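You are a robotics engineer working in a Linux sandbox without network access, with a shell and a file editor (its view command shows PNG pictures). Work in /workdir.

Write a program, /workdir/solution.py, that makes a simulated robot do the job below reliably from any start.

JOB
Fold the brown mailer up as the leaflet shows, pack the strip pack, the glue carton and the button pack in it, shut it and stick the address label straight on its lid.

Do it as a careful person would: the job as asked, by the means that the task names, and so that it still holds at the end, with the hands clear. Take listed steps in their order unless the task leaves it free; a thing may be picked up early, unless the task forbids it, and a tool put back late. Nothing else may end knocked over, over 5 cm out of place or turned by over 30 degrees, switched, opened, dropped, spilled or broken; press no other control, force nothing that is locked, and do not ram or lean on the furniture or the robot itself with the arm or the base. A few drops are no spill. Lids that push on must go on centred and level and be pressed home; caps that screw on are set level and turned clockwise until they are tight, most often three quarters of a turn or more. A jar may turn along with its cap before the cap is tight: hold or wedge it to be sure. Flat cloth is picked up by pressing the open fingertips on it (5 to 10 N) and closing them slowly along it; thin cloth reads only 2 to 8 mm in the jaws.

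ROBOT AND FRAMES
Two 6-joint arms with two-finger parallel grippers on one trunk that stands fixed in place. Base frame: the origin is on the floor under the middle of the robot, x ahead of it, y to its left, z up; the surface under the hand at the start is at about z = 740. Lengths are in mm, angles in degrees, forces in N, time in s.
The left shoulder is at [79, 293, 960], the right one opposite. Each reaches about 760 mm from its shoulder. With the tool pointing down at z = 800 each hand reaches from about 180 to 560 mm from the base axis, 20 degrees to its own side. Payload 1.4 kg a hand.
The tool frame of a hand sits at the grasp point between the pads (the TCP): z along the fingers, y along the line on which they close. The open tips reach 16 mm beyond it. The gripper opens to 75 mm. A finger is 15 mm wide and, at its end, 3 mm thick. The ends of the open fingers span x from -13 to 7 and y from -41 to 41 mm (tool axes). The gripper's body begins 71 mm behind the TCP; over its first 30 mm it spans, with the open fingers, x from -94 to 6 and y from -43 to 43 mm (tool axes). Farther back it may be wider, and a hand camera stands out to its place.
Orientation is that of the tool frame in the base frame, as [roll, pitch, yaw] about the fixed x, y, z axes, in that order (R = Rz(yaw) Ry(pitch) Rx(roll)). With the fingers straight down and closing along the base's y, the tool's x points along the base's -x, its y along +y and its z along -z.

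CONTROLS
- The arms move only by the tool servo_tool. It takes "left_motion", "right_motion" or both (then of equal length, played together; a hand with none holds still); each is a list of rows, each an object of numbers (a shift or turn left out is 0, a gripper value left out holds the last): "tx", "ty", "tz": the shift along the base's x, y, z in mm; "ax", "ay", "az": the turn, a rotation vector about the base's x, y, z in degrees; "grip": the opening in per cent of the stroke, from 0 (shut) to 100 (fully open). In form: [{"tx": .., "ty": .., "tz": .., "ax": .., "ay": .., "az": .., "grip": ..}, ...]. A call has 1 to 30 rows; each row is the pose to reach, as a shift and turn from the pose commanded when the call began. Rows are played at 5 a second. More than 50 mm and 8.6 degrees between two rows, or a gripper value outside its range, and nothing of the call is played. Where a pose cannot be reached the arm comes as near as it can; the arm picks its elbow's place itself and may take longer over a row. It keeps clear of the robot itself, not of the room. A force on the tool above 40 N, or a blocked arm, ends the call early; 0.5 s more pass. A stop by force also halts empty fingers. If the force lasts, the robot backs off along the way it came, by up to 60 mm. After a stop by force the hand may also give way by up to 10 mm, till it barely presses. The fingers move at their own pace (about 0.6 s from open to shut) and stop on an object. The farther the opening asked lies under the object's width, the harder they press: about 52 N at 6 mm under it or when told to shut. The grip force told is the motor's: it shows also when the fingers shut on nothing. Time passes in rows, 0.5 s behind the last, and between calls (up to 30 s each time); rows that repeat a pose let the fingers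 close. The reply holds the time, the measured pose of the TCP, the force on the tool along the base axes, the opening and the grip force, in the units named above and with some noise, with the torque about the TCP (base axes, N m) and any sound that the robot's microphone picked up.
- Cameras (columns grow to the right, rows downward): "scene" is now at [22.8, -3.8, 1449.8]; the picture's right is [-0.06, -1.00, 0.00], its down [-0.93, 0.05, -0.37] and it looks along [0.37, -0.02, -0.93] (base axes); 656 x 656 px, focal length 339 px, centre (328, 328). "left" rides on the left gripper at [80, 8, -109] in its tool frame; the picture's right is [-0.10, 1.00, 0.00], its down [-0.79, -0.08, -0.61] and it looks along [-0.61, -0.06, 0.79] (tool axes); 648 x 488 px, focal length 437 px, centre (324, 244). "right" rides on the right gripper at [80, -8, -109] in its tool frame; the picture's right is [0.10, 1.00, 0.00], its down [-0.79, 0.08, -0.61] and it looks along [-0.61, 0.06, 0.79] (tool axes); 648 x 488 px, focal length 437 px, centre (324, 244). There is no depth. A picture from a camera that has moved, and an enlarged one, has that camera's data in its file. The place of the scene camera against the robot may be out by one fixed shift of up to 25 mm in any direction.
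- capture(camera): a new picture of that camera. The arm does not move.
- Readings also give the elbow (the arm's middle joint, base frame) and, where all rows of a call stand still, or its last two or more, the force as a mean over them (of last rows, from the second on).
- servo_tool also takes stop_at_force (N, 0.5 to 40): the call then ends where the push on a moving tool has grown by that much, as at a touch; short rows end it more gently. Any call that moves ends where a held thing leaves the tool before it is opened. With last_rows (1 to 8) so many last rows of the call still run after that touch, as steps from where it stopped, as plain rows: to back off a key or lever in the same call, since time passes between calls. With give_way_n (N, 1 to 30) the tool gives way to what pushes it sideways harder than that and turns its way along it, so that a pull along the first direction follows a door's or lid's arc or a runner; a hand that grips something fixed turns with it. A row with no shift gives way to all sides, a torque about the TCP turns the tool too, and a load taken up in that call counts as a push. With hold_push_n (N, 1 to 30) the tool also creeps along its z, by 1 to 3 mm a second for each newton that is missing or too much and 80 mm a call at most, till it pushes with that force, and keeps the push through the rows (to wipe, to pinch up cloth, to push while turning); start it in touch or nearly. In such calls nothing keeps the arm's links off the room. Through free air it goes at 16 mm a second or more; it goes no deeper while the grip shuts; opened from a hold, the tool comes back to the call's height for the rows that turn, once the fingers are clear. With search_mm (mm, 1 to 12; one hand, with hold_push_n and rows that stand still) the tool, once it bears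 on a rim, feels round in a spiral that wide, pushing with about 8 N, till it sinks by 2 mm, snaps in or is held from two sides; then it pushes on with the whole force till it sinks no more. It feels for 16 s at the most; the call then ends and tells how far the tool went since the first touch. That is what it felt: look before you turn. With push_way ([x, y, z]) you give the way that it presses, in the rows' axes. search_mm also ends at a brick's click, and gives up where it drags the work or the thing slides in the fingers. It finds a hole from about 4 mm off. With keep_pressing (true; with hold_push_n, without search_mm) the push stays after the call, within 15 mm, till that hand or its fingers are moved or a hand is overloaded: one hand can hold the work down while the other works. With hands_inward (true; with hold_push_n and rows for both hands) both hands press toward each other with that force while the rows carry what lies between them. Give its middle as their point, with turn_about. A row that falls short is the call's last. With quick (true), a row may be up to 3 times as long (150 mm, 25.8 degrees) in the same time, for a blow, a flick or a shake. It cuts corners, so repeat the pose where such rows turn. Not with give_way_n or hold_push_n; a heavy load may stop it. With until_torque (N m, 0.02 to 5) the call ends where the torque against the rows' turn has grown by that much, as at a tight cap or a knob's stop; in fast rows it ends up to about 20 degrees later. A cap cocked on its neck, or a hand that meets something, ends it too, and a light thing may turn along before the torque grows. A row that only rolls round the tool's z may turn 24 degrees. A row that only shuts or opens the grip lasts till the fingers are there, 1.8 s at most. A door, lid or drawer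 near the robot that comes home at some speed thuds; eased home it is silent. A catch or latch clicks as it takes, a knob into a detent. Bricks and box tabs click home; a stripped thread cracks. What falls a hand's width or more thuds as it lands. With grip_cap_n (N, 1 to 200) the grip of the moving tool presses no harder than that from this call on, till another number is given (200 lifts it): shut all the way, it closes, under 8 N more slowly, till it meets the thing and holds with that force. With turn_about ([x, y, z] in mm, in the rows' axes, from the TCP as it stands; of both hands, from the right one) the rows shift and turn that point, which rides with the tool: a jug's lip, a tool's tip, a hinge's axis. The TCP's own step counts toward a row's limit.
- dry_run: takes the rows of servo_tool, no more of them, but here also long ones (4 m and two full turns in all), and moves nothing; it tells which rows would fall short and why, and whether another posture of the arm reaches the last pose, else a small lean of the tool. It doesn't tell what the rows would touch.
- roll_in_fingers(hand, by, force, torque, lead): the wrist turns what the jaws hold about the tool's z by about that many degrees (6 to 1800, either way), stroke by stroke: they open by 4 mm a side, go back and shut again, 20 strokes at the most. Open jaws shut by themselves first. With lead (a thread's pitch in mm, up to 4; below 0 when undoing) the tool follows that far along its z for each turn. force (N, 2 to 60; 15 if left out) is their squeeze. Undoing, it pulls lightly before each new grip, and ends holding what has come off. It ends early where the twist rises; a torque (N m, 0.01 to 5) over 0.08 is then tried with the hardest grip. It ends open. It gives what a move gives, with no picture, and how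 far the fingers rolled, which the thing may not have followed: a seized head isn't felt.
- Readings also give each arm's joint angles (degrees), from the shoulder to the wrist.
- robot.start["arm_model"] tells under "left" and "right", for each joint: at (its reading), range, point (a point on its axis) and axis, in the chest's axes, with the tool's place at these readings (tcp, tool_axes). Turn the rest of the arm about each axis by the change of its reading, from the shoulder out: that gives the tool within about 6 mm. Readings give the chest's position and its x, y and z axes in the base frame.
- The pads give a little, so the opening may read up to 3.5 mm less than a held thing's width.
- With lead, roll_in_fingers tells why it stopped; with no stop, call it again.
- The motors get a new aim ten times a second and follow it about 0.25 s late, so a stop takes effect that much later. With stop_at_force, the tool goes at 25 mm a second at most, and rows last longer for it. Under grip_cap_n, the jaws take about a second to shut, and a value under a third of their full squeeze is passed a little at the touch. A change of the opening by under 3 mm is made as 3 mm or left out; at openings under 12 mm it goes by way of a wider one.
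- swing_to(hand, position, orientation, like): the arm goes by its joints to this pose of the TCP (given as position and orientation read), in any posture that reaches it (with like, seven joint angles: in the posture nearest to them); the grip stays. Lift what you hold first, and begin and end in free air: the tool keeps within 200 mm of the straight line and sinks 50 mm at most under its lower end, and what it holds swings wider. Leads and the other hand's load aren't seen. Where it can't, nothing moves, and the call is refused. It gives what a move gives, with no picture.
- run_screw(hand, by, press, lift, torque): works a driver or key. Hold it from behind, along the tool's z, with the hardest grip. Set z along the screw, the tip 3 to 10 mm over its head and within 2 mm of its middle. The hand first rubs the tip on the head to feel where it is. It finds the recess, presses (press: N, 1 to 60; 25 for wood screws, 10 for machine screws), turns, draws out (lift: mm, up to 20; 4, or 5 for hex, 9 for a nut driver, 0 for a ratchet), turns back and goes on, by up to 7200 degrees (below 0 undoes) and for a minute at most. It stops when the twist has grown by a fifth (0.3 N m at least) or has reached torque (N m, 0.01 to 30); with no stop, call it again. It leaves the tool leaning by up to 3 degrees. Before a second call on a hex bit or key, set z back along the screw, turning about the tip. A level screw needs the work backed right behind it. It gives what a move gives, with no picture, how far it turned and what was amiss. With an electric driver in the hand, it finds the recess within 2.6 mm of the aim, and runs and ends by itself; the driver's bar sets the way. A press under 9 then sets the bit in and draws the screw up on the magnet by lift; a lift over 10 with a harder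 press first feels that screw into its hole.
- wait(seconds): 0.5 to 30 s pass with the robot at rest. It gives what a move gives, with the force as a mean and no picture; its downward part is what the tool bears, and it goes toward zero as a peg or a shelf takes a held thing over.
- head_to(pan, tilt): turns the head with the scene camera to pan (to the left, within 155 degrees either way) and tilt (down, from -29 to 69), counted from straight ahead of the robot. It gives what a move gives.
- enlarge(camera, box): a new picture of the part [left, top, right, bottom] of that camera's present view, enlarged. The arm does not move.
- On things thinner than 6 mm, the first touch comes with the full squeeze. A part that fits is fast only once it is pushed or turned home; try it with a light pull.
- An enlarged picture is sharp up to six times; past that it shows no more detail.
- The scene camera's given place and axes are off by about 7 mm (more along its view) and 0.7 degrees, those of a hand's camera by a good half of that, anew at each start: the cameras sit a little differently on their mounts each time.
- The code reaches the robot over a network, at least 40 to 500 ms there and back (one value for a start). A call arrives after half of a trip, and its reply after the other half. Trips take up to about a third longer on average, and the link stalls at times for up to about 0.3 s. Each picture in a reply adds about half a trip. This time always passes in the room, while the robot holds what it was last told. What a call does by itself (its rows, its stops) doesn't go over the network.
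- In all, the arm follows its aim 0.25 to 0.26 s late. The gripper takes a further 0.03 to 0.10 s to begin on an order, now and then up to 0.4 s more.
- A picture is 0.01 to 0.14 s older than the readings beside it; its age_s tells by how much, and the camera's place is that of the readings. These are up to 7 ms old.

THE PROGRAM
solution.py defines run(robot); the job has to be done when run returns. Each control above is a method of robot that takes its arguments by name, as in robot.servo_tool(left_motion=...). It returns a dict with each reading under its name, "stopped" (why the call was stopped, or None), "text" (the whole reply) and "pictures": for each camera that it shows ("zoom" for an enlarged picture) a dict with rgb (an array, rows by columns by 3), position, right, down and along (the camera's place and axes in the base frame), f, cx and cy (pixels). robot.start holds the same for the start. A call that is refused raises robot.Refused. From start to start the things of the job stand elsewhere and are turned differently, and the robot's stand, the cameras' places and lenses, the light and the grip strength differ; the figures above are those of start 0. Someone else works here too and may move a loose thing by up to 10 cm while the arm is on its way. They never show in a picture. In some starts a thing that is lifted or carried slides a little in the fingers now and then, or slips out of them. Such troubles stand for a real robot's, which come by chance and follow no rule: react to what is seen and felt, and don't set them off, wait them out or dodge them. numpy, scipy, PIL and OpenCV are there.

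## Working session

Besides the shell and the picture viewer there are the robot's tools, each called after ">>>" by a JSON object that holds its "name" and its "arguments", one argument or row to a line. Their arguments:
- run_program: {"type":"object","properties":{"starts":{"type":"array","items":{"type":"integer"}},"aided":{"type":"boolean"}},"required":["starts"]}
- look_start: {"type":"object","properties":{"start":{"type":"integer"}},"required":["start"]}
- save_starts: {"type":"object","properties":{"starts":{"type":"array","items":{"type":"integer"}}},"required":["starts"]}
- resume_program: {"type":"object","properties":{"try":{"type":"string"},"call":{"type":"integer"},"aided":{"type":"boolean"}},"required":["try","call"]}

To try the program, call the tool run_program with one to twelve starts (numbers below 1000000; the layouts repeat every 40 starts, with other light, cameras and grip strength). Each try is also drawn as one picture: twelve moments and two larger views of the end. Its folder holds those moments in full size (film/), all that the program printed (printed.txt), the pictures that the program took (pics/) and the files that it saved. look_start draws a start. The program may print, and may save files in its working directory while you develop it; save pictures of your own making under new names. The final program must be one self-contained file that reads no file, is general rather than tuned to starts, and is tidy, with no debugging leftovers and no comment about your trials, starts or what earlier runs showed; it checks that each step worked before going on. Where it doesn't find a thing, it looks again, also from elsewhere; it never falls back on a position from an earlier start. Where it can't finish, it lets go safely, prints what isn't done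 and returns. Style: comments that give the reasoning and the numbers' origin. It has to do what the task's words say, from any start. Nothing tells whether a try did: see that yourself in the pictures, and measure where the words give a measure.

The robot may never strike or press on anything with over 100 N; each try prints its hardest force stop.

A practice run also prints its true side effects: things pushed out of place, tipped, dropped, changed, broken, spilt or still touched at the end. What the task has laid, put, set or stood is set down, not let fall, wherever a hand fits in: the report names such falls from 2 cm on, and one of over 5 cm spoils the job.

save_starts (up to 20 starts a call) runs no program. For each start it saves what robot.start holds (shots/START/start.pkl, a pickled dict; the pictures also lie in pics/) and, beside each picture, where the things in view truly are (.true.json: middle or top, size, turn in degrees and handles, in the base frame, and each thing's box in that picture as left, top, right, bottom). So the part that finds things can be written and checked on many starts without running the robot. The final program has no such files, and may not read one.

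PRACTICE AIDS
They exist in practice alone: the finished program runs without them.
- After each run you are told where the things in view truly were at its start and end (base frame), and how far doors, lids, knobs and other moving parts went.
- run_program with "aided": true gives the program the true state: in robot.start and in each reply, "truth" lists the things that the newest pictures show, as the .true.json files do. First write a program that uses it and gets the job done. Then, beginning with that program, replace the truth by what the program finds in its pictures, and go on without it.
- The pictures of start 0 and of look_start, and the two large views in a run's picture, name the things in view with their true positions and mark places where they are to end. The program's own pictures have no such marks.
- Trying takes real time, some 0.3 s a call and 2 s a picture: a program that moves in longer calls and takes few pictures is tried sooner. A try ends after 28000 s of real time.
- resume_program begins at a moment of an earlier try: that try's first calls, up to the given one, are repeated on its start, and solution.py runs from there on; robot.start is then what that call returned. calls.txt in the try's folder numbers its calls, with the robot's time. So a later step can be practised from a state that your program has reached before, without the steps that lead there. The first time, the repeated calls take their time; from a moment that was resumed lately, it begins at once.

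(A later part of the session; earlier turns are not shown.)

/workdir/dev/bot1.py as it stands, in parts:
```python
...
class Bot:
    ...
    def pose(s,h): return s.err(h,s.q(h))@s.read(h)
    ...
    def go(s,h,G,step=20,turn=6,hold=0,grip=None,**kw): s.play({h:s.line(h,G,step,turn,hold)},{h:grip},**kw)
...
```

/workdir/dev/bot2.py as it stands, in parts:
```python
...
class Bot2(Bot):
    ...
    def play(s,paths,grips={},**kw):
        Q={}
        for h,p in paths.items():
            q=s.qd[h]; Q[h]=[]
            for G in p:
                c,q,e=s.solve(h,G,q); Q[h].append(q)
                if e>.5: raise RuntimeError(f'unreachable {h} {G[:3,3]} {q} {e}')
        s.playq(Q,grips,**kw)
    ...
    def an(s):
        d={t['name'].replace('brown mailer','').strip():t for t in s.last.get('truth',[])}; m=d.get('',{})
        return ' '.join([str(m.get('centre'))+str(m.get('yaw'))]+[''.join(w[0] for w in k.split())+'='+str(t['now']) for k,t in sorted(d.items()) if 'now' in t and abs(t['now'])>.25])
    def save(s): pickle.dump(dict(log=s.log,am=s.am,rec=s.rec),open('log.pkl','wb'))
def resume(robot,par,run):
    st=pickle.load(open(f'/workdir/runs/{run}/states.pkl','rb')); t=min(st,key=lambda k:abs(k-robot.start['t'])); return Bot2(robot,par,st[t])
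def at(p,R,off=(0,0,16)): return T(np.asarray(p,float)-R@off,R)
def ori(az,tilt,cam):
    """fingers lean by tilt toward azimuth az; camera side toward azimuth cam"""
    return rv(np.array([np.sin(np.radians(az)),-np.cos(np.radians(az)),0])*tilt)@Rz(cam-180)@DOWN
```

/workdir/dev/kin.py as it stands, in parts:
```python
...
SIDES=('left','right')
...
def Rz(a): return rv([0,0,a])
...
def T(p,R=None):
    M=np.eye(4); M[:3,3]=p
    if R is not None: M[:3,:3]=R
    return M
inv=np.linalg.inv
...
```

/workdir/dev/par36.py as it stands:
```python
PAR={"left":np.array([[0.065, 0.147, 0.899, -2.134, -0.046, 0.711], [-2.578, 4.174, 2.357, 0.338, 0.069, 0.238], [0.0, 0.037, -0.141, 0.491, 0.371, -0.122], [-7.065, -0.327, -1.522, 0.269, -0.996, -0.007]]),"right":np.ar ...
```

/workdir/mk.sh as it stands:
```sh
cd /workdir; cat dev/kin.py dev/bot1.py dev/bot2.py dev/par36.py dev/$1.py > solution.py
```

```bash
cd /workdir && cat dev/kin.py dev/bot1.py dev/bot2.py dev/par36.py dev/e8.py
```

```text
import numpy as np, pickle, time
from scipy.spatial.transform import Rotation as Ro
SIDES=('left','right')
def rv(v): return Ro.from_rotvec(np.radians(np.asarray(v,float))).as_matrix()
def rvec(R): return np.degrees(Ro.from_matrix(R).as_rotvec())
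def Rz(a): return rv([0,0,a])
def Ry(a): return rv([0,a,0])
def Rx(a): return rv([a,0,0])
def eul(o): return Ro.from_euler('xyz',o,degrees=True).as_matrix()
def T(p,R=None):
    M=np.eye(4); M[:3,3]=p
    if R is not None: M[:3,:3]=R
    return M
inv=np.linalg.inv
DOWN=np.diag([-1.,1,-1])
J6=[0,1,3,4,5,6]
class Chain:
    def __init__(s,m,chest=(0,0,960.1)):
        s.at=np.array(m['at'])[J6]; s.lim=np.array(m['range'])[J6]; s.pt=np.array(m['point'])[J6]+chest
        s.ax=np.array(m['axis'])[J6]; s.ax/=np.linalg.norm(s.ax,axis=1)[:,None]
        u,_,vt=np.linalg.svd(np.array(m['tool_axes']).T)
        s.home=T(np.array(m['tcp'])+chest,u@vt)
        s.K=[np.array([[0,-a[2],a[1]],[a[2],0,-a[0]],[-a[1],a[0],0]]) for a in s.ax]; s.KK=[k@k for k in s.K]
    def fk(s,q,full=False):
        R=np.eye(3); p=np.zeros(3); P=[];A=[];F=[]
        for i,d in enumerate(np.radians(q-s.at)):
            P.append(R@s.pt[i]+p); A.append(R@s.ax[i])
            R=R@(np.eye(3)+np.sin(d)*s.K[i]+(1-np.cos(d))*s.KK[i]); p=P[-1]-R@s.pt[i]
        M=T(p,R)@s.home
        return (M,np.array(P),np.array(A)) if full else M
    def jac(s,q):
        M,P,A=s.fk(q,True)
        return M,np.vstack([np.cross(A,M[:3,3]-P).T*np.pi/180,A.T])
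    def ik(s,G,q0,margin=1):
        q=np.array(q0,float); W=np.array([1,1,1,3,3,3.])
        for _ in range(60):
            M,J=s.jac(q); e=np.r_[G[:3,3]-M[:3,3],rvec(G[:3,:3]@M[:3,:3].T)]*W
            if np.linalg.norm(e)<.05: break
            J=J*W[:,None]; d=np.linalg.solve(J.T@J+.02*np.eye(6),J.T@e)
            q=np.clip(q+d*min(1,25/np.abs(d).max()),s.lim[:,0]+margin,s.lim[:,1]-margin)
        return q,np.linalg.norm(e)
def camT(p): 
    u,_,vt=np.linalg.svd(np.array([p['right'],p['down'],p['along']],float).T)
    return T(p['position'],u@vt)
np.set_printoptions(precision=1,suppress=True,linewidth=200)
def grav(M,P,A):
    t=np.zeros(6)
    for j,m,x in [(1,1.2,(P[1]+P[2])/2),(2,.9,(P[2]+P[3])/2),(3,.45,P[4]),(4,.4,P[5]),(5,.75,M[:3,:3]@[-35,0,-100]+M[:3,3])]:
        d=(x-P[:j+1])*(-9.81e-3*m); t[:j+1]+=d[:,1]*A[:j+1,0]-d[:,0]*A[:j+1,1]
    return t
class Bot:
    def __init__(s,robot,par=None,state=None):
        s.r=robot; s.last=robot.start; s.log=[]; s.n=0
        s.am=state['am'] if state else robot.start['arm_model']
        s.ch={h:Chain(s.am[h]) for h in SIDES}
        s.par=par or {h:np.zeros((4,6)) for h in SIDES}
        s.cmd=state['cmd'] if state else {h:s.read(h) for h in SIDES}
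        s.states={}
    def read(s,h): return T(s.last[h+'_position'],eul(s.last[h+'_orientation']))
    def q(s,h): return np.array(s.last[h+'_joint angles'])[J6]
    def err(s,h,q):
        y=s.par[h]; c=s.ch[h]; M,P,A=c.fk(q,True); B=T(P[0])
        return B@T(y[3,:3],rv(y[3,3:]))@inv(B)@c.fk(q+y[0]+y[2]*grav(M,P,A))@inv(M)
    def pose(s,h): return s.err(h,s.q(h))@s.read(h)
    def tip(s,h): return (s.pose(h)@[0,0,16,1])[:3]
    def solve(s,h,G,q):
        for _ in range(4):
            C=inv(s.err(h,q))@G; q,e=s.ch[h].ik(C,q)
        return C,q,e
    def goal(s,h):
        q,e=s.ch[h].ik(s.cmd[h],s.q(h)); return s.err(h,q)@s.cmd[h]
    def play(s,paths,grips={},**kw):
        n=max(len(p) for p in paths.values()); C={}
        for h,p in paths.items():
            q=s.q(h); C[h]=[]
            for G in list(p)+[p[-1]]*(n-len(p)):
                c,q,e=s.solve(h,G,q); C[h].append(c)
                if e>.5: raise RuntimeError(f'unreachable {h} {G[:3,3]} {q} {e}')
        for k in range(0,n,30):
            a={}
            for h in C:
                A=s.cmd[h]; a[h+'_motion']=rows=[dict(zip(['tx','ty','tz','ax','ay','az'],map(float,np.r_[c[:3,3]-A[:3,3],rvec(c[:3,:3]@A[:3,:3].T)]))) for c in C[h][k:k+30]]
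                g=grips.get(h)
                if g is not None:
                    for i,r in enumerate(rows): r['grip']=float((g if np.isscalar(g) else g[min(k+i,len(g)-1)])/.75)
            s.last=s.r.servo_tool(**a,**kw)
            for h in C: s.cmd[h]=C[h][k:k+30][-1]
            if s.last['stopped']:
                print('STOP',s.last['stopped'])
                for h in C: s.cmd[h]=s.read(h)
            s.mark()
            if s.last['stopped']: break
    def mark(s):
        s.states[s.last['t']]=dict(cmd=dict(s.cmd),am=s.am); pickle.dump(s.states,open('states.pkl','wb'))
    def line(s,h,Gs,step=20,turn=6,hold=0):
        A=s.goal(h); out=[]
        for G in (Gs if isinstance(Gs,list) else [Gs]):
            d=G[:3,3]-A[:3,3]; w=rvec(G[:3,:3]@A[:3,:3].T); n=int(max(1,np.ceil(np.linalg.norm(d)/step),np.ceil(np.linalg.norm(w)/turn)))
            out+=[T(A[:3,3]+d*k/n,rv(w*k/n)@A[:3,:3]) for k in range(1,n+1)]; A=G
        return out+[out[-1]]*hold
    def go(s,h,G,step=20,turn=6,hold=0,grip=None,**kw): s.play({h:s.line(h,G,step,turn,hold)},{h:grip},**kw)
    def jgo(s,h,G,grip=None):
        q0=s.ch[h].ik(s.cmd[h],s.q(h))[0]; c,q1,e=s.solve(h,G,np.array([20,30,0,90,60,90,0.])[J6])
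        if e>.5: raise RuntimeError(f'unreachable {h} {G[:3,3]} {q1}')
        n=2
        while 1:
            P=[s.err(h,q)@s.ch[h].fk(q) for q in np.linspace(q0,q1,n+1)]
            if all(np.linalg.norm(a[:3,3]-b[:3,3])<42 and np.linalg.norm(rvec(a[:3,:3]@b[:3,:3].T))<7.8 for a,b in zip(P,P[1:])): break
            n+=1
        s.play({h:P[1:]},{h:grip})
    def off(s,h):
        G=s.goal(h); M=s.pose(h); return np.r_[(M@[0,0,16,1]-G@[0,0,16,1])[:3],rvec(M[:3,:3]@G[:3,:3].T)]
    def snap(s,c,**tag):
        r=s.r.capture(camera=c); p=r['pictures'][c]
        s.log.append(dict(cam=c,pic=p,read={k:v for k,v in s.last.items() if k not in('text','pictures')},truth=r.get('truth'),**tag)); return r
    def zoom(s,box,**tag):
        r=s.r.enlarge(camera='scene',box=box)
        s.log.append(dict(cam='zoom',pic=r['pictures']['zoom'],read={k:v for k,v in s.last.items() if k not in('text','pictures')},poses={h:s.pose(h) for h in SIDES},truth=r.get('truth'),**tag)); return r
    def save(s): pickle.dump(dict(log=s.log,am=s.am),open('log.pkl','wb'))
KP=np.array([80,80,80,10,10,10.])
LAG=np.array([.38,1.4,1.05,1.15,1.1,.95])
class Bot2(Bot):
    def __init__(s,robot,par=None,state=None):
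        Bot.__init__(s,robot,par,state)
        s.qd=state['qd'] if state else {h:s.q(h) for h in SIDES}
        s.sg=state['sg'] if state else {h:np.zeros(6) for h in SIDES}
        s.extra=state.get('extra',{}) if state else {}
    def mark(s):
        s.states[s.last['t']]=dict(cmd=dict(s.cmd),am=s.am,qd=dict(s.qd),sg=dict(s.sg),extra=s.extra); pickle.dump(s.states,open('states.pkl','wb'))
    def goal(s,h): return s.err(h,s.qd[h])@s.ch[h].fk(s.qd[h])
    def playq(s,Q,grips={},F={},**kw):
        n=max(len(p) for p in Q.values()); C={h:[] for h in Q}; GR={h:[] for h in Q}; prev=dict(s.cmd)
        for k in range(n):
            c={}
            for h in Q:
                q=Q[h][min(k,len(Q[h])-1)]; s.sg[h]=np.clip(s.sg[h]+(q-s.qd[h])/.1,-1,1); s.qd[h]=q
                dq=0
                if h in F:
                    f=np.array(F[h],float); f=f if f.ndim==1 else f[min(k,len(f)-1)]; M,P,A=s.ch[h].fk(q,True)
                    dq=np.degrees(np.cross(A,(M@[0,0,16,1])[:3]-P)@f/1000/KP)
                c[h]=s.ch[h].fk(np.clip(q+dq+LAG*s.sg[h],s.ch[h].lim[:,0]+.3,s.ch[h].lim[:,1]-.3))
            m=int(max(np.ceil(max(np.linalg.norm(c[h][:3,3]-prev[h][:3,3])/49,np.linalg.norm(rvec(c[h][:3,:3]@prev[h][:3,:3].T))/8.4,.1)) for h in Q))
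            for h in Q:
                A=prev[h]; w=rvec(c[h][:3,:3]@A[:3,:3].T); g=grips.get(h)
                for j in range(1,m+1):
                    C[h].append(T(A[:3,3]+(c[h][:3,3]-A[:3,3])*j/m,rv(w*j/m)@A[:3,:3])); GR[h].append(g if g is None or np.isscalar(g) else g[min(k,len(g)-1)])
                prev[h]=c[h]
        s.send(C,GR,**kw)
    def send(s,C,GR=None,**kw):
        for k in range(0,len(list(C.values())[0]),30):
            a={}
            for h in C:
                A=s.cmd[h]; a[h+'_motion']=rows=[dict(zip(['tx','ty','tz','ax','ay','az'],map(float,np.r_[c[:3,3]-A[:3,3],rvec(c[:3,:3]@A[:3,:3].T)]))) for c in C[h][k:k+30]]
                for r,g in zip(rows,GR[h][k:] if GR else []):
                    if g is not None: r['grip']=float(g/.75)
            s.last=s.r.servo_tool(**a,**kw)
            for h in C: s.cmd[h]=C[h][k:k+30][-1]
            if s.last['stopped'] or 'short' in s.last['text']:
                print('STOP',s.last['stopped'],[l for l in s.last['text'].split(chr(10)) if 'short' in l or 'stopped' in l])
                for h in C: s.cmd[h]=s.read(h); s.qd[h]=s.q(h); s.sg[h]=np.zeros(6)
                s.mark(); break
            s.mark(); s.rec=getattr(s,'rec',[])+[{h:(s.ch[h].ik(s.cmd[h],s.q(h))[0],s.q(h),s.last[h+'_force'],s.last[h+'_ft_torque']) for h in SIDES}]
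    def play(s,paths,grips={},**kw):
        Q={}
        for h,p in paths.items():
            q=s.qd[h]; Q[h]=[]
            for G in p:
                c,q,e=s.solve(h,G,q); Q[h].append(q)
                if e>.5: raise RuntimeError(f'unreachable {h} {G[:3,3]} {q} {e}')
        s.playq(Q,grips,**kw)
    def jgo(s,h,G,grip=None):
        q0=s.qd[h]; c,q1,e=s.solve(h,G,np.array([20,30,90,60,90,0.]))
        if e>.5: raise RuntimeError(f'unreachable {h} {G[:3,3]} {q1}')
        n=int(max(2,np.abs(q1-q0).max()/5)); s.playq({h:list(np.linspace(q0,q1,n+1)[1:])},{h:grip})
    def ang(s,*names):
        r=s.snap('scene'); d={t['name'].replace('brown mailer','').strip():t for t in r['truth']}; s.tr=d
        m=d.get('',{}); print('   t',s.last['t'],m.get('centre'),m.get('yaw'),m.get('tilt'),{''.join(w[0] for w in k.split()):t['now'] for k,t in d.items() if 'now' in t and abs(t['now'])>.5}); return d
    def an(s):
        d={t['name'].replace('brown mailer','').strip():t for t in s.last.get('truth',[])}; m=d.get('',{})
        return ' '.join([str(m.get('centre'))+str(m.get('yaw'))]+[''.join(w[0] for w in k.split())+'='+str(t['now']) for k,t in sorted(d.items()) if 'now' in t and abs(t['now'])>.25])
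    def save(s): pickle.dump(dict(log=s.log,am=s.am,rec=s.rec),open('log.pkl','wb'))
def resume(robot,par,run):
    st=pickle.load(open(f'/workdir/runs/{run}/states.pkl','rb')); t=min(st,key=lambda k:abs(k-robot.start['t'])); return Bot2(robot,par,st[t])
def at(p,R,off=(0,0,16)): return T(np.asarray(p,float)-R@off,R)
def ori(az,tilt,cam):
    """fingers lean by tilt toward azimuth az; camera side toward azimuth cam"""
    return rv(np.array([np.sin(np.radians(az)),-np.cos(np.radians(az)),0])*tilt)@Rz(cam-180)@DOWN
PAR={"left":np.array([[0.065, 0.147, 0.899, -2.134, -0.046, 0.711], [-2.578, 4.174, 2.357, 0.338, 0.069, 0.238], [0.0, 0.037, -0.141, 0.491, 0.371, -0.122], [-7.065, -0.327, -1.522, 0.269, -0.996, -0.007]]),"right":np.array([[0.434, -1.282, 1.656, 4.505, 1.618, -2.029], [1.736, 2.788, -1.804, 0.454, -0.026, -0.247], [0.0, 0.075, -0.082, 0.601, 0.841, 0.019], [22.886, 4.805, -7.865, -0.238, -0.792, 0.048]])}
def run(robot):
    b=resume(robot,PAR,'013_start36'); M=T([365,-2,740],Rz(6.8)); L,R=SIDES; W=M[:3,:3]
    Rh=ori(90,15,180)
    b.go(R,b.goal(R)@T([0,0,-40])); b.go(R,M@at([90,-80,40],Rh))
    b.go(R,M@at([90,-80,2],Rh),step=6); b.go(R,b.goal(R),hold=2,F={R:[0,0,-10]})
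    def rep(n): print(n,(inv(M)@b.pose(L)@[*o,1])[:3],b.off(L)[:3],b.an()[22:])
    def arc(a,r): return M@at([u,v0+r*np.cos(np.radians(a)),1.4+r*np.sin(np.radians(a))-1.4*(a<5)],ori(-90,max(0,45-a/2),180),o)
    def sweep(a0,a1,r0,r1):
        A=np.linspace(a0,a1,int(abs(a1-a0)/4)+2); 
        b.play({L:[arc(a,r) for a,r in zip(A,np.linspace(r0,r1,len(A)))]})
    g=0; o=np.array([2,0,16]); u,v0,v1=97,105,167; r=62
    b.go(L,arc(30,100),grip=0); b.go(L,arc(0,75),step=6); b.go(L,arc(0,55),step=3); rep('under'); b.snap(L)
    sweep(0,20,55,50); rep(20); a0=20
    for a in (45,70,100,130,160):
        sweep(a0,a,50,50); rep(a); a0=max(10,a-70); sweep(a,a0,50,50); rep('back')
    b.last=robot.wait(seconds=20); rep('wait')
    b.save()
```

View /workdir/start0/pics/000_scene.png

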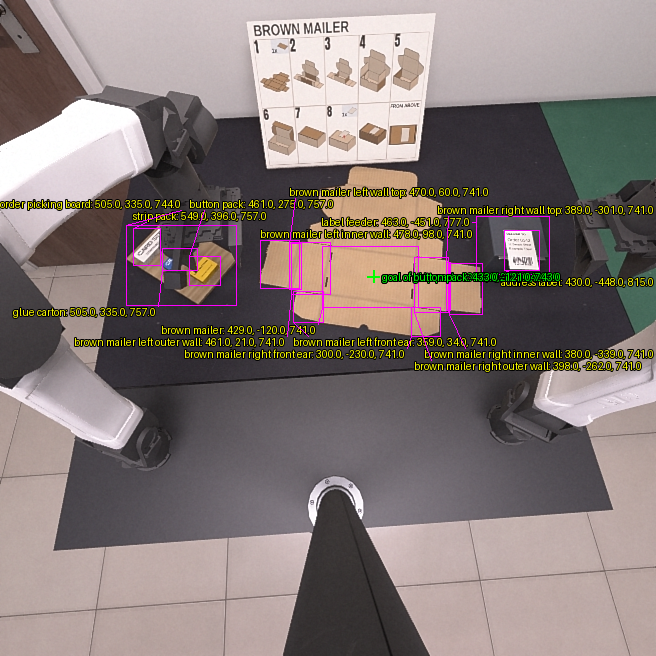

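```bash
cd /workdir && cat fit0.py && cat fit2.py && cat side.py && ls runs runs/014_start36 runs/014_start36/* | head -70 && ls v pics shots/36 shots/36/pics; which gcc g++ cc; python3 -c "import mujoco" ; python3 -c "import numba"; python3 -c "import matplotlib; print('mpl')"; python3 -V; pip list 2>/dev/null | head -40
```

```text
import sys; sys.path.insert(0,'dev')
from kin import *
import cv2
from scipy.optimize import least_squares
from scipy.ndimage import map_coordinates
np.set_printoptions(precision=1,suppress=True,linewidth=200)
HALF=[(-128,0),(-129.5,5.5),(-133.5,9.5),(-139,11),(-139,105),(-137.5,105),(-134.5,142),(-121.5,166),(-73,166),(-69.5,163),(-68,163),(-68,181.3),(-64.2,181.3),(-61.3,258),(61.3,258),(64.2,181.3),(68,181.3),(68,163),(69.5,163),(73,166),(121.5,166),(134.5,142),(137.5,105),(139.6,105),(139.6,97.6),(142,97.6),(143.5,108),(148,119),(157,131),(172,145),(195,161.5),(240,161.5),(263,97.6),(269.1,97.6),(269.1,93),(315,93),(326,90),(334,82),(336.5,71),(336.5,0)]
def outline(H=HALF):
    H=np.array(H,float); return np.vstack([H,(H[1:-1]*[1,-1])[::-1]])
SL=[np.array([(a*21.5,b*99.2),(a*49,b*99.2),(a*49,b*103.6),(a*21.5,b*103.6)]) for a in(1,-1) for b in (1,-1)]
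def samples(poly,hole=False,step=4):
    P=[];N=[];I=[]
    area=np.sum(poly[:,0]*np.roll(poly[:,1],-1)-poly[:,1]*np.roll(poly[:,0],-1))
    for i,(a,b) in enumerate(zip(poly,np.roll(poly,-1,0))):
        L=np.linalg.norm(b-a)
        if L<4.2: continue
        d=(b-a)/L; n=np.array([d[1],-d[0]])*np.sign(area)*(-1 if hole else 1); k=max(1,int(L/step))
        for t in (np.arange(k)+.5)/k: P.append(a+t*(b-a)); N.append(n); I.append((i,t))
    return np.array(P),np.array(N),np.array(I)
def brown(rgb):
    x=cv2.GaussianBlur(rgb.astype('f'),(0,0),.7); return x[...,0]-x[...,2]+.15*x[...,0]
def proj(C,p,P):
    X=(P-C[:3,3])@C[:3,:3]; return X[:,:2]/np.maximum(X[:,2:],1)*p['f']+[p['cx'],p['cy']],X[:,2]
def pert(C,x): return C@T(x[:3],rv(x[3:]))
ALL=[samples(outline())]+[samples(s,True) for s in SL]
P2=np.vstack([a[0] for a in ALL]); N2=np.vstack([a[1] for a in ALL])
P3=np.c_[P2,np.full(len(P2),2.8)]; N3=np.c_[N2,np.zeros(len(P2))]
def fit(p,C,ranges=(45,30,20,12,6,4,3)):
    B=brown(p['rgb']); H,W=B.shape; C0=C; x=np.zeros(6)
    for r in ranges:
        C=pert(C0,x); uv,z=proj(C,p,P3); t=proj(C,p,P3+np.cross(N3,[0,0,1]))[0]-uv; n=np.c_[t[:,1],-t[:,0]]; n/=np.linalg.norm(n,axis=1)[:,None]+1e-9
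        n*=np.sign(np.sum(n*(proj(C,p,P3+N3)[0]-uv),1))[:,None]
        ok=(z>40)&(uv[:,0]>3)&(uv[:,0]<W-3)&(uv[:,1]>3)&(uv[:,1]<H-3)
        if 'mask' in p: ok&=~p['mask'][np.clip(uv[:,1].astype(int),0,H-1),np.clip(uv[:,0].astype(int),0,W-1)]
        s=np.arange(-r,r+.1,.5); Q=uv[:,None]+s[None,:,None]*n[:,None]-.5
        V=map_coordinates(B,[Q[...,1],Q[...,0]],order=1,mode='nearest'); G=V[:,:-2]-V[:,2:]
        if 'mask' in p: G=G*(map_coordinates(p['mask'].astype('f'),[Q[:,1:-1,1],Q[:,1:-1,0]],order=0,mode='nearest')<.5)
        k=np.clip(np.argmax(np.minimum(G,25)*(1-.3*np.abs(s[1:-1])/r)+G*.01,1),1,G.shape[1]-2); i=np.arange(len(k))
        for _ in range(3): k=np.clip(k+(G[i,k+1]>G[i,k])*1-(G[i,k-1]>G[i,k])*1,1,G.shape[1]-2)
        g=G[i,k]; d=s[1:-1][k]+.5*np.clip((G[i,k-1]-G[i,k+1])/(2*(G[i,k-1]-2*g+G[i,k+1])-1e-6),-1,1)
        ok&=g>8; tgt=uv+d[:,None]*n
        if ok.sum()<30: return None
        f=lambda x: np.r_[np.sum((proj(pert(C0,x),p,P3[ok])[0]-tgt[ok])*n[ok],1),x*np.array([.1]*3+[.3]*3)*r/10]
        o=least_squares(f,x,loss='cauchy',f_scale=r/5); x=o.x
    res=f(x)[:-6]; J=o.jac[:-6]
    return dict(C=pert(C0,x),res=res,ok=ok,tgt=tgt,n=n,inl=np.mean(abs(res)<1),cov=np.linalg.inv(J.T@J+1e-6*np.eye(6)))
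if __name__=='__main__':
    D=pickle.load(open(sys.argv[1]+'/log.pkl','rb')); M=T([365,-1,740],Rz(7))
    out=[]
    for h in SIDES:
      for op in (0,1):
        L=[l for l in D['log'] if l['cam']==h and (l['read'][h+'_finger_gap']>30)==op]
        mx=np.max([brown(l['pic']['rgb']) for l in L],0); m=cv2.dilate((mx<35).astype('u1'),np.ones((7,7)))>0
        m[:165]=0; m[400:]=1
        for l in L: l['pic']['mask']=m
    for k,l in enumerate(D['log']):
        C0=inv(M)@camT(l['pic']); best=None
        for d in ([0,0,0],[3,0,0],[-3,0,0],[0,3,0],[0,-3,0]):
            o=fit(l['pic'],pert(C0,np.r_[0,0,0,d]))
            if o and (best is None or o['inl']*o['ok'].sum()>best['inl']*best['ok'].sum()): best=o
        l['fit']=o=best
        if o: print(k,l['cam'],o['ok'].sum(),round(o['inl'],2),o['C'][:3,3]-C0[:3,3],rvec(o['C'][:3,:3]@C0[:3,:3].T),np.sqrt(np.diag(o['cov'])).max().round(1))
    pickle.dump(D,open('v/cal36.pkl','wb'))
from fit0 import *
np.set_printoptions(precision=2,suppress=True,linewidth=200)
D=pickle.load(open('v/cal36.pkl','rb')); 
ch={h:Chain(D['start']['arm_model'][h]) for h in SIDES}
L=[l for l in D['log'] if l['fit'] and l['cam'] in SIDES]
def grav(c,q):
    # gravity torques (Nm) with rough link masses
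    M,P,A=c.fk(q,True); pts=[(1,1.2,(P[1]+P[2])/2),(2,.9,(P[2]+P[3])/2),(3,.45,P[4]),(4,.4,P[5]),(5,.75,M[:3,:3]@[-35,0,-100]+M[:3,3])]
    t=np.zeros(6)
    for j,m,x in pts:
        for i in range(j+1): t[i]+=np.cross((x-P[i])/1000,[0,0,-9.81*m])@A[i]
    return t
for l in L:
    h=l['cam'];r=l['read']; l['q']=q=np.array(r[h+'_joint angles'])[J6]; l['M']=T(r[h+'_position'],eul(r[h+'_orientation'])); l['F']=ch[h].fk(q); l['g']=grav(ch[h],q)
    l['Cr']=camT(l['pic']); l['TC']=inv(l['M'])@l['Cr']
    J=ch[h].jac(q)[1]; l['tau']=J[:3].T@r[h+'_force']*180/np.pi/1000+J[3:].T@r[h+'_ft_torque']
    l['W']=np.linalg.cholesky(np.linalg.inv(l['fit']['cov']+np.diag([.3]*3+[.01]*3))).T
for h in SIDES: print(h,np.mean([l['TC'] for l in L if l['cam']==h],0)[:3].round(4).tolist(),np.std([l['TC'][:3,3] for l in L if l['cam']==h],0))
TC={h:[l['TC'] for l in L if l['cam']==h][3] for h in SIDES}
def model(x,use,show=False):
    Mm=T([365+x[0],-1+x[1],740+x[2]],Rz(6.8+x[3])); res=[];E=[]
    for l in L:
        h=l['cam']; y=x[4+36*SIDES.index(h):][:36].reshape(6,6)*np.array(use)[:,None]
        dq=y[0]+y[2]*l['g']+y[3]*np.tanh(l['g']/.1)+y[4]*np.tanh(l['tau']/[.5,.5,.5,.1,.1,.1])
        B=T([60,300*(1 if h=='left' else -1),920]); Bx=B@T(y[5,:3],rv(y[5,3:]))@inv(B)
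        Tt=Bx@ch[h].fk(l['q']+dq)@inv(l['F'])@l['M']
        C=inv(Mm)@pert(Tt@TC[h],y[1]); d=inv(l['fit']['C'])@C; e=np.r_[d[:3,3],rvec(d[:3,:3])]
        res.append(l['W']@e); tip=inv(TC[h])@[0,0,16,1]; E.append(np.r_[(C@tip-l['fit']['C']@tip)[:3],e[3:]])
    if show: return np.array(E)
    sig=np.r_[.3,.3,.1,.1,np.tile(np.r_[[3]*6,[3]*3,[.5]*3,[.5]*6,[1]*6,[1]*6,[5]*3,[1]*3],2)]
    return np.r_[np.concatenate(res),x/sig]
good=np.array([np.sqrt(np.diag(l['fit']['cov'])).max()<1.6 for l in L])


def gn(f,x,it=3):
    for _ in range(it):
        r=f(x); J=np.array([(f(x+1e-3*e)-r)/1e-3 for e in np.eye(len(x))]).T; x=x-np.linalg.lstsq(J,r,rcond=None)[0]
    return x,.5*np.sum(f(x)**2)
for use in ([1,1,0,0,0,1],[1,1,1,0,0,0],[1,1,1,0,0,1],[1,1,1,1,0,1],[1,1,1,1,1,1]):
    x,c=gn(lambda x:model(x,use),np.zeros(76),2); E=model(x,use,True)
    print(use,'cost',round(c),'rms',np.sqrt(np.mean(E[good]**2,0)),x[:4])
    if use[2]: print(np.hstack([x[4:40].reshape(6,6),x[40:].reshape(6,6)])[np.array(use)>0])
x,c=gn(lambda x:model(x,[1,1,1,0,0,1]),np.zeros(76),2)
pickle.dump({h:x[4+36*i:][:36].reshape(6,6)[[0,1,2,5]] for i,h in enumerate(SIDES)},open('v/par36.pkl','wb'))
import sys
from PIL import Image
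out=sys.argv[1]; n=int(sys.argv[2]); sc=float(sys.argv[3]); ims=[Image.open(f).convert('RGB') for f in sys.argv[4:]]
ims=[i.resize((int(i.width*sc),int(i.height*sc)),Image.LANCZOS) for i in ims]
w=max(i.width for i in ims);h=max(i.height for i in ims)
W=Image.new('RGB',(w*n,h*((len(ims)+n-1)//n)))
for k,i in enumerate(ims): W.paste(i,(k%n*w,k//n*h))
W.save(out)
runs/014_start36/calls.txt
runs/014_start36/film.png
runs/014_start36/log.pkl
runs/014_start36/printed.txt
runs/014_start36/solution.py
runs/014_start36/states.pkl

runs:
003_start0
004_start0
005_start36
006_start36
007_start36
008_start36
009_start36
010_start36
011_start36
012_start36
013_start36
014_start36

runs/014_start36:
calls.txt
film
film.png
log.pkl
pics
printed.txt
solution.py
states.pkl

runs/014_start36/film:
00_0s.png
01_6s.png
02_22s.png
03_28s.png
04_33s.png
05_39s.png
06_49s.png
07_56s.png
08_66s.png
09_77s.png
10_113s.png
11_114s.png

runs/014_start36/pics:
018_left.json
018_left.png
029_left.json
029_left.png
pics:

shots/36:
pics
start.pkl

shots/36/pics:
000_left.json
000_left.png
000_left.true.json
000_right.json
000_right.png
000_right.true.json
000_scene.json
000_scene.png
000_scene.true.json

v:
a.png
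cal36.pkl
m1.png
par36.pkl
rect.png
Python 3.13.15which: no gcc in (/usr/local/sbin:/usr/local/bin:/usr/sbin:/usr/bin:/sbin:/bin)
which: no g++ in (/usr/local/sbin:/usr/local/bin:/usr/sbin:/usr/bin:/sbin:/bin)
which: no cc in (/usr/local/sbin:/usr/local/bin:/usr/sbin:/usr/bin:/sbin:/bin)
Traceback (most recent call last):
  File "<string>", line 1, in <module>
    import numba
ModuleNotFoundError: No module named 'numba'
Traceback (most recent call last):
  File "<string>", line 1, in <module>
    import matplotlib; print('mpl')
    ^^^^^^^^^^^^^^^^^
ModuleNotFoundError: No module named 'matplotlib'
```

```bash
cd /workdir && python3 -c "import mujoco; print(mujoco.__version__)"; ls runs/003_start0/pics runs/004_start0/pics; cat runs/014_start36/printed.txt | head -40; cat shots/36/pics/000_scene.true.json | head -c 3500
```

```text
3.10.0
runs/003_start0/pics:
000_left.json
000_left.png
000_right.json
000_right.png
000_scene.json
000_scene.png
001_zoom.json
001_zoom.png
002_zoom.json
002_zoom.png
003_zoom.json
003_zoom.png
004_zoom.json
004_zoom.png
005_zoom.json
005_zoom.png
006_zoom.json
006_zoom.png
007_zoom.json
007_zoom.png

runs/004_start0/pics:
000_left.json
000_left.png
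000_right.json
000_right.png
000_scene.json
000_scene.png
007_left.json
007_left.png
009_left.json
009_left.png
013_left.json
013_left.png
under [ 97.8 162.7   1. ] [0.4 2.8 1. ] 3.0 lbe=9.5
20 [ 97.3 159.7  12.2] [-0.6  7.7 -6.3] 3.0 lbe=20.2
45 [ 98.  151.4  30.7] [-0.3 11.1 -6.1] 3.0 lbe=40.0
back [ 96.7 160.9   7.5] [-1.1  6.6 -2.6] 3.0 lbe=16.4
70 [ 97.  125.7  48.1] [-0.5  3.5 -0.3] 3.0 lbe=72.2
back [ 93.  155.4   8.4] [-4.2  0.7 -1.7] 3.0 lbe=34.9
100 [ 96.2 102.1  51.9] [-1.5  5.7  1.3] 3.0 lbe=96.1
back [ 96.2 148.1  27. ] [-0.8 -0.3  0.6] 3.0 lbe=48.9
130 [97.  77.4 42.8] [-0.5  4.5  3.1] 3.0 lbe=124.9
back [ 92.7 131.5  38. ] [-4.4  1.  -6.7] 3.0 lbe=66.8
160 [99.1 59.5 21.5] [1.9 1.7 3.1] 3.0 lbe=156.3
back [ 95.1 109.6  44.1] [-2.4  4.3 -7.3] 3.0 lbe=92.9
wait [ 95.7 110.9  45.1] [-2.   5.7 -6.3] 3.0 lbe=91.3
{"time_s": 0.0, "things": [{"name": "brown mailer", "centre": [365.0, -1.0, 741.0], "size": [216.0, 133.0, 3.0], "yaw": -83.0, "tilt": 0, "foot_top_z": [740.0, 743.0], "box": [288, 289, 378, 347]}, {"name": "strip pack", "centre": [617.0, 342.0, 757.0], "size": [125.0, 36.0, 16.0], "yaw": -90.0, "tilt": 0, "foot_top_z": [749.0, 765.0], "box": [186, 231, 233, 245]}, {"name": "brown mailer inside", "top": [369.0, 0.0, 743.0], "size": [172.0, 106.0], "yaw": -83.0}, {"name": "glue carton", "centre": [542.0, 343.0, 757.0], "size": [92.0, 30.0, 17.0], "yaw": -90.0, "tilt": 0, "foot_top_z": [749.0, 766.0], "box": [188, 253, 224, 266]}, {"name": "button pack", "centre": [467.0, 343.0, 757.0], "size": [56.0, 42.0, 16.0], "yaw": -90.0, "tilt": 0, "foot_top_z": [749.0, 765.0], "box": [189, 274, 215, 291]}, {"name": "address label", "centre": [374.0, -343.0, 815.0], "size": [62.0, 100.0, 0.0], "yaw": -82.0, "tilt": 0, "foot_top_z": [814.0, 816.0], "box": [456, 277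, 496, 317]}, {"name": "brown mailer right front ear", "centre": [280.0, -147.0, 741.0], "handles": [[287.0, -171.0, 741.0]], "moves": "turns", "axis": [-0.99, -0.12, 0.0], "pivot": [274.0, -117.0, 741.0], "now": -0.0, "shut_open": [90.0, 0.0], "box": [377, 333, 406, 361]}, {"name": "brown mailer right outer wall", "centre": [382.0, -145.0, 741.0], "moves": "turns", "axis": [-0.99, -0.12, 0.0], "pivot": [378.0, -108.0, 741.0], "now": 0.0, "shut_open": [90.0, 0.0], "box": [368, 286, 407, 335]}, {"name": "brown mailer front wall", "centre": [263.0, -13.0, 741.0], "moves": "turns", "axis": [-0.12, 0.99, 0.0], "pivot": [299.0, -9.0, 741.0], "now": 0.0, "shut_open": [90.0, 0.0], "box": [293, 335, 383, 374]}, {"name": "brown mailer right wall top", "centre": [387.0, -184.0, 741.0], "moves": "turns", "axis": [-0.99, -0.12, 0.0], "pivot": [386.0, -181.0, 741.0], "now": 0.0, "shut_open": [90.0, 0.0], "box": [398, 296, 409, 330]}, {"name": "brown mailer right inner wall", "centre": [391.0, -223.0, 741.0], "handles": [[395.0, -251.0, 741.0]], "moves": "turns", "axis": [-0.99, -0.12, 0.0], "pivot": [387.0, -188.0, 741.0], "now": 0.0, "shut_open": [90.0, 0.0], "box": [400, 284, 436, 329]}, {"name": "brown mailer right back ear", "centre": [482.0, -123.0, 741.0], "handles": [[481.0, -147.0, 741.0]], "moves": "turns", "axis": [-0.99, -0.12, 0.0], "pivot": [480.0, -93.0, 741.0], "now": 0.0, "shut_open": [90.0, 0.0], "box": [362, 266, 389, 288]}, {"name": "brown mailer back wall", "centre": [467.0, 11.0, 741.0], "moves": "turns", "axis": [0.12, -0.99, 0.0], "pivot": [431.0, 7.0, 741.0], "now": -0.0, "shut_open": [90.0, 0.0], "box": [286, 267, 367, 299]}, {"name": "brown mailer left front ear", "centre": [248.0, 121.0, 741.0], "handles": [[249.0, 146.0, 741.0]], "moves": "turns", "axis":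 [0.99, 0.12, 0.0], "pivot": [249.0, 91.0, 741.0], "now": -0.0, "shut_open": [90.0, 0.0], "box": [269, 347, 296, 375]}, {"name": "label feeder", "centre": [406.0, -338.0, 777.0], "size": [120.0, 118.0, 75.0], "yaw": -82.0, "tilt": 0, "foot_top_z": [740.0, 815.0], "box": [431, 262, 498, 320]}, {"name": "brown mailer left outer wall", "centre": [348.0, 143.0, 741.0], "moves": "turns", "axis": [0.99, 0.12, 0.0], "pivot": [352.0, 107.0, 741.0], "now": 0.0, "shut_open": [90.0, 0.0], "box": [260, 299, 292, 351]}]}
```

View /workdir/runs/014_start36/film.png

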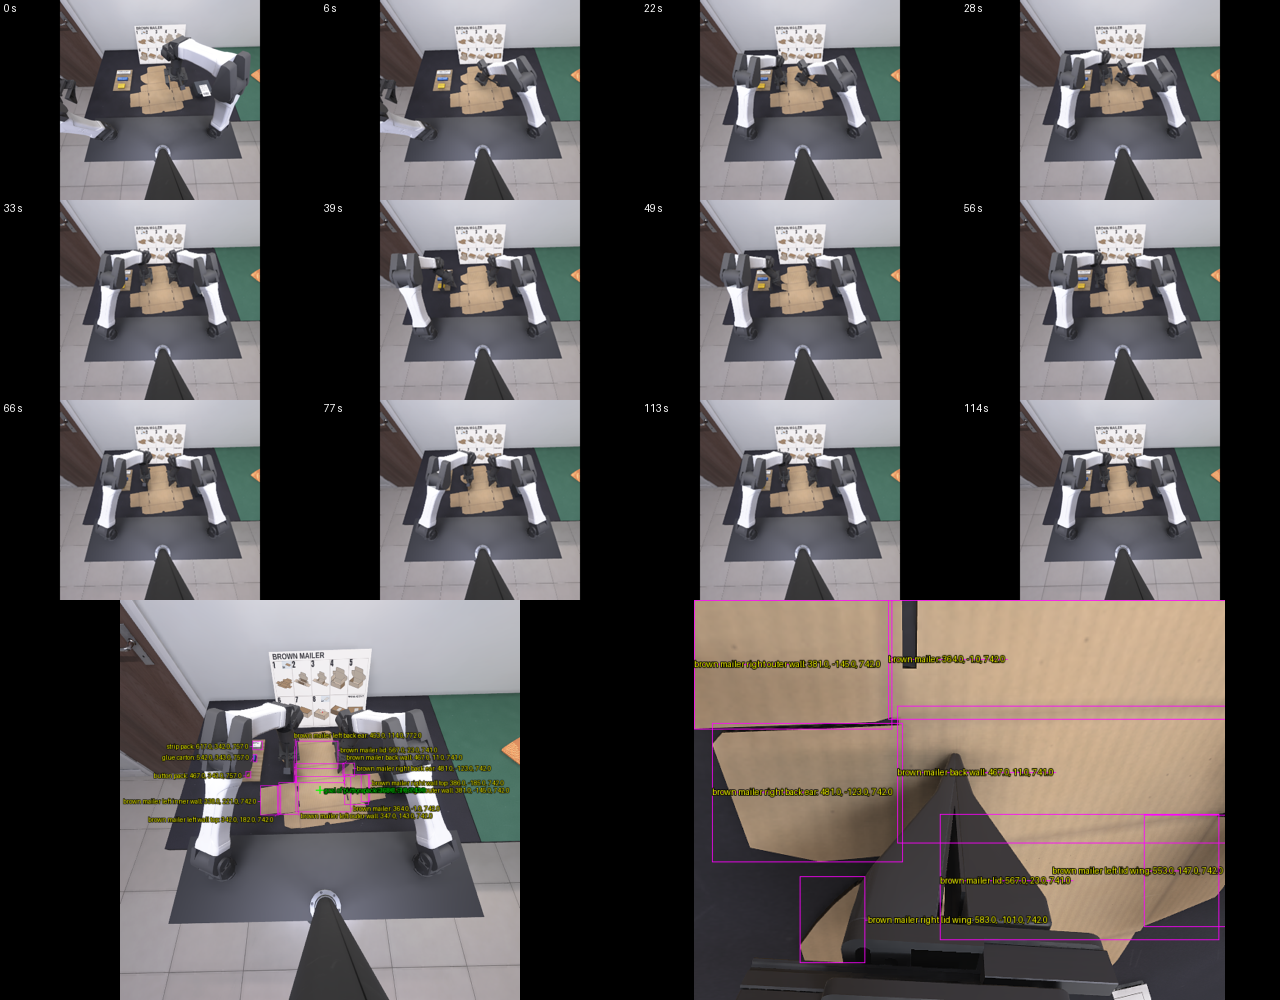

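```bash
cd /workdir && head -c 1500 runs/014_start36/calls.txt; echo; wc -l runs/013_start36/calls.txt; tail -3 runs/013_start36/calls.txt | cut -c1-200; cat dev/e7.py; cat runs/013_start36/printed.txt | tail -20
```

```text
1 3.1 s servo_tool
2 6.0 s servo_tool
3 7.5 s servo_tool
4 10.7 s servo_tool
5 13.9 s servo_tool
6 15.5 s servo_tool
7 15.8 s capture
8 17.7 s servo_tool
9 18.9 s servo_tool
10 22.1 s servo_tool
11 25.4 s servo_tool
12 27.8 s servo_tool
13 28.1 s capture
14 29.8 s servo_tool
15 33.1 s servo_tool
16 35.3 s servo_tool
17 36.7 s servo_tool
18 38.7 s servo_tool
19 41.5 s servo_tool
20 43.8 s servo_tool
21 44.0 s capture
22 46.4 s servo_tool
23 48.8 s servo_tool
24 51.7 s servo_tool
25 56.0 s servo_tool
26 60.3 s servo_tool
27 66.0 s servo_tool
28 70.7 s servo_tool
29 77.0 s servo_tool
30 81.6 s servo_tool
31 88.0 s servo_tool
32 92.6 s servo_tool
33 113.4 s wait

24 runs/013_start36/calls.txt
22 78.0 s servo_tool
23 98.8 s wait
24 100.2 s servo_tool
def run(robot):
    b=Bot2(robot,PAR); M=T([365,-1,740],Rz(6.8)); L,R=SIDES; W=M[:3,:3]
    Rh=ori(60,25,-120)
    b.jgo(R,M@at([103,-20,60],Rh),grip=0)
    b.go(R,M@at([103,-20,2],Rh),step=6); b.go(R,b.goal(R),hold=2,F={R:[0,0,-10]}); print(b.an(),b.off(R),b.last['right_force'])
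    def rep(n): print(n,(inv(M)@b.pose(L)@[*o,1])[:3],b.off(L)[:3],b.an()[22:])
    def arc(a,r): return M@at([u,v0+r*np.cos(np.radians(a)),1.4+r*np.sin(np.radians(a))-1.4*(a<5)],Rl,o)
    def sweep(a0,a1,r0,r1,f0=0,f1=0):
        A=np.linspace(a0,a1,int(abs(a1-a0)/3)+2); 
        b.play({L:[arc(a,r) for a,r in zip(A,np.linspace(r0,r1,len(A)))]},F={L:[W@[0,-f*np.cos(np.radians(a)),-f*np.sin(np.radians(a))] for a,f in zip(A,np.linspace(f0,f1,len(A)))]})
    def start():
        b.jgo(L,M@at([u,v1+10,90],Rl,o),grip=g); b.go(L,M@at([u,v1+10,10],Rl,o),step=8); b.go(L,M@at([u,v1+10,-1],Rl,o),step=3); b.snap(L)
        b.go(L,M@at([u,v1-3,-1],Rl,o),step=3);  b.go(L,b.goal(L),hold=1,F={L:W@[0,-3,0]}); rep('push')
    g=50; o=np.array([2,g/2,16]); u,v0,v1=97,105,167; Rl=ori(-90,5,180); r=v1-v0
    start(); sweep(0,30,r-3,r-3,3,3); rep(30); sweep(30,60,r-3,r-3,3,2); rep(60)
    sweep(60,80,r-3,r-12,2,0); rep(80); b.snap(L)
    sweep(80,15,r-12,r-12); rep('back')
    a0=15
    for a in (100,130,160):
        sweep(a0,a,r-12,r-12); rep(a); a0=a-75; sweep(a,a0,r-12,r-12); rep('back')
    b.last=robot.wait(seconds=20); rep('wait')
    b.go(L,b.goal(L)@T([0,0,-60]))
    g=0; o=np.array([2,2,16]); o[1]=-2; u,v0,v1=218,97.6,161.2; Rl=ori(-90,15,180); r=v1-v0
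    start(); sweep(0,30,r-3,r-3,3,3); rep(30); sweep(30,60,r-3,r-3,3,2); rep(60); b.snap(L)
    b.go(L,M@at([u,v1+20,90],Rl,o))
    b.save()
130 [95.7 99.  55.5] [-4.4 25.7 14.5] 3.0 lbe=9.5
back [ 92.6 135.1  35.9] [-4.5  0.9 -6.7] 3.0 lbe=9.5
160 [103.3  93.2  50. ] [ 2.3 35.7 30. ] 3.0 lbe=9.5
back [ 95.3 110.9  44.5] [-1.7  1.3 -7. ] 3.0 lbe=9.5
wait [ 95.5 112.2  45.8] [-1.7  2.6 -5.6] 3.0 lbe=9.5
Traceback (most recent call last):
  File "solution.py", line 212, in run
    start(); sweep(0,30,r-3,r-3,3,3); rep(30); sweep(30,60,r-3,r-3,3,2); rep(60); b.snap(L)
    ~~~~~^^
  File "solution.py", line 200, in start
    b.jgo(L,M@at([u,v1+10,90],Rl,o),grip=g); b.go(L,M@at([u,v1+10,10],Rl,o),step=8); b.go(L,M@at([u,v1+10,-1],Rl,o),step=3); b.snap(L)
    ~~~~~^^^^^^^^^^^^^^^^^^^^^^^^^^^^^^^^^^
  File "solution.py", line 173, in jgo
    if e>.5: raise RuntimeError(f'unreachable {h} {G[:3,3]} {q1}')
             ^^^^^^^^^^^^^^^^^^^^^^^^^^^^^^^^^^^^^^^^^^^^^^^^^^^^^
RuntimeError: unreachable left [562.5 201.1 844.9] [ 5.2 82.5  3.  87.  75.  12.1]
```

```bash
cd /workdir && cat > dev/e9.py <<'E'
def run(robot):
    b=resume(robot,PAR,'014_start36'); M=T([365,-2,740],Rz(6.8)); L,R=SIDES; W=M[:3,:3]
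    def rep(n): print(n,(inv(M)@b.pose(L)@[*o,1])[:3],b.an()[22:])
    def arc(a,r): return M@at([u,v0+r*np.cos(np.radians(a)),1.4+r*np.sin(np.radians(a))-1.4*(a<5)],ori(-90,max(0,45-a/2),180),o)
    def sweep(a0,a1,r0=50,r1=50):
        A=np.linspace(a0,a1,int(abs(a1-a0)/5)+2); 
        b.play({L:[arc(a,r) for a,r in zip(A,np.linspace(r0,r1,len(A)))]})
    g=0; o=np.array([2,0,16]); u,v0,v1=97,105,167; r=62
    sweep(0,70,55,50); rep(70); sweep(70,5); rep('back')
    sweep(5,70); rep(70); sweep(70,5); rep('back')
    sweep(5,70); rep(70); b.last=robot.wait(seconds=25); rep('held'); sweep(70,5); rep('back')
    sweep(5,125); rep(125); sweep(125,30); rep('back')
    b.last=robot.wait(seconds=10); rep('wait')
    # reverse
    b.go(L,M@at([u,150,90],ori(-90,0,180),o)); b.go(L,M@at([u,85,90],ori(-90,0,180),o));b.go(L,M@at([u,85,45],ori(-90,0,180),o)); rep('inside')
    def arc(a,r): return M@at([u,v0+r*np.cos(np.radians(a)),1.4+r*np.sin(np.radians(a))],ori(90,10,180),o)
    a0=110
    for a in (55,35,15,0):
        sweep(a0,a); rep(a); sweep(a,90); a0=90; rep('back')
    b.save()
E
sh mk.sh e9
```

```text
(no output)
```

>>> {"name": "resume_program", "arguments": {
  "try": "014_start36",
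  "call": 21,
  "aided": true
}}

```text
start 36: the program ran to its end; ended at 152 s after 21 calls; force stops 0; side effects: ml box back is still touched; picture: runs/015_start36/film.png
truly, at the start (base frame, mm): brown mailer middle [365.0, -1.0, 741.0], turned -83.0 degrees; strip pack middle [617.0, 342.0, 757.0], turned -90.0 degrees; brown mailer inside top [369.0, 0.0, 743.0], turned -83.0 degrees; glue carton middle [542.0, 343.0, 757.0], turned -90.0 degrees; button pack middle [467.0, 343.0, 757.0], turned -90.0 degrees; address label middle [374.0, -343.0, 815.0], turned -82.0 degrees; brown mailer right front ear middle [280.0, -147.0, 741.0], turned to -0.0 degrees (shut 90.0, open 0.0); brown mailer right outer wall middle [382.0, -145.0, 741.0], turned to 0.0 degrees (shut 90.0, open 0.0); brown mailer front wall middle [263.0, -13.0, 741.0], turned to 0.0 degrees (shut 90.0, open 0.0); brown mailer right wall top middle [387.0, -184.0, 741.0], turned to 0.0 degrees (shut 90.0, open 0.0); brown mailer right inner wall middle [391.0, -223.0, 741.0], turned to 0.0 degrees (shut 90.0, open 0.0); brown mailer right back ear middle [482.0, -123.0, 741.0], turned to 0.0 degrees (shut 90.0, open 0.0); brown mailer back wall middle [467.0, 11.0, 741.0], turned to -0.0 degrees (shut 90.0, open 0.0); brown mailer left front ear middle [248.0, 121.0, 741.0], turned to -0.0 degrees (shut 90.0, open 0.0); label feeder middle [406.0, -338.0, 777.0], turned -82.0 degrees; brown mailer left outer wall middle [348.0, 143.0, 741.0], turned to 0.0 degrees (shut 90.0, open 0.0)
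truly, at the end (base frame, mm): brown mailer middle [364.0, -1.0, 742.0], turned -83.0 degrees; strip pack middle [617.0, 342.0, 757.0], turned -90.0 degrees; brown mailer inside top [368.0, -1.0, 743.0], turned -83.0 degrees; brown mailer right back ear middle [481.0, -123.0, 742.0], turned to 0.0 degrees (shut 90.0, open 0.0); brown mailer left back ear middle [450.0, 143.0, 753.0], turned to 23.2 degrees (shut 90.0, open 0.0); brown mailer back wall middle [467.0, 11.0, 741.0], turned to 0.0 degrees (shut 90.0, open 0.0); brown mailer right outer wall middle [381.0, -145.0, 742.0], turned to 0.0 degrees (shut 90.0, open 0.0); brown mailer right lid wing middle [583.0, -101.0, 742.0], turned to 0.1 degrees (shut 90.0, open 0.0); brown mailer left outer wall middle [347.0, 143.0, 742.0], turned to -0.0 degrees (shut 90.0, open 0.0); brown mailer left lid wing middle [553.0, 147.0, 742.0], turned to 0.0 degrees (shut 90.0, open 0.0); brown mailer right wall top middle [386.0, -185.0, 742.0], turned to -0.0 degrees (shut 90.0, open 0.0); brown mailer lid middle [567.0, 23.0, 741.0], turned to 0.0 degrees (shut 90.0, open 0.0); brown mailer left wall top middle [343.0, 182.0, 742.0], turned to -0.0 degrees (shut 90.0, open 0.0); brown mailer right inner wall middle [391.0, -224.0, 742.0], turned to -0.0 degrees (shut 90.0, open 0.0); brown mailer left inner wall middle [338.0, 221.0, 742.0], turned to 0.0 degrees (shut 90.0, open 0.0); brown mailer right front ear middle [279.0, -147.0, 742.0], turned to -0.0 degrees (shut 90.0, open 0.0)
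truly, parts that move: brown mailer right front ear turns from 90 (shut) to 0 (open) degrees: -0 at the start, -0 to -0 on the way, -0 at the end; brown mailer right outer wall turns from 90 (shut) to 0 (open) degrees: 0 at the start, 0 to 0 on the way, 0 at the end; brown mailer front wall turns from 90 (shut) to 0 (open) degrees: 0 at the start, 0 to 0 on the way, 0 at the end; brown mailer right wall top turns from 90 (shut) to 0 (open) degrees: 0 at the start, 0 to 0 on the way, -0 at the end; brown mailer right inner wall turns from 90 (shut) to 0 (open) degrees: 0 at the start, 0 to 0 on the way, -0 at the end; brown mailer right back ear turns from 90 (shut) to 0 (open) degrees: 0 at the start, 0 to 0 on the way, 0 at the end; brown mailer back wall turns from 90 (shut) to 0 (open) degrees: -0 at the start, -0 to -0 on the way, 0 at the end; brown mailer left front ear turns from 90 (shut) to 0 (open) degrees: -0 at the start, -0 to -0 on the way, -0 at the end
70 [ 97.8 126.4  49.7] 3.0 lbe=71.6
back [ 95.2 155.3   5.6] 3.0 lbe=34.6
70 [ 96.8 125.1  49.1] 3.0 lbe=72.7
back [ 96.1 156.    5.2] 3.0 lbe=36.8
70 [ 97.  124.8  49.3] 3.0 lbe=73.1
held [ 97.  125.8  49.6] 3.0 lbe=72.3
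back [ 93.8 157.7   5.4] 3.0 lbe=40.7
125 [96.2 83.8 45.2] 3.0 lbe=116.9
back [ 96.  150.8  24.8] 3.0 lbe=60.7
wait [ 95.7 150.3  23.8] 3.0 lbe=60.7
inside [93.9 87.1 44.5] 3.0 lbe=60.7
55 [ 93.6 134.7  35.5] 3.0 lbe=47.0
back [ 97.6 105.5  53.6] 3.0 lbe=47.0
35 [ 95.4 146.5  26. ] 3.0 lbe=29.5
back [ 95.9 105.7  53.5] 3.0 lbe=46.8
15 [ 94.7 152.1  12.8] 3.0 lbe=13.3
back [ 96.3 103.6  52.8] 3.0 lbe=34.2
0 [ 94.6 155.    4.1] 3.0 lbe=2.8
back [ 96.3 103.5  54. ] 3.0 lbe=23.2
```

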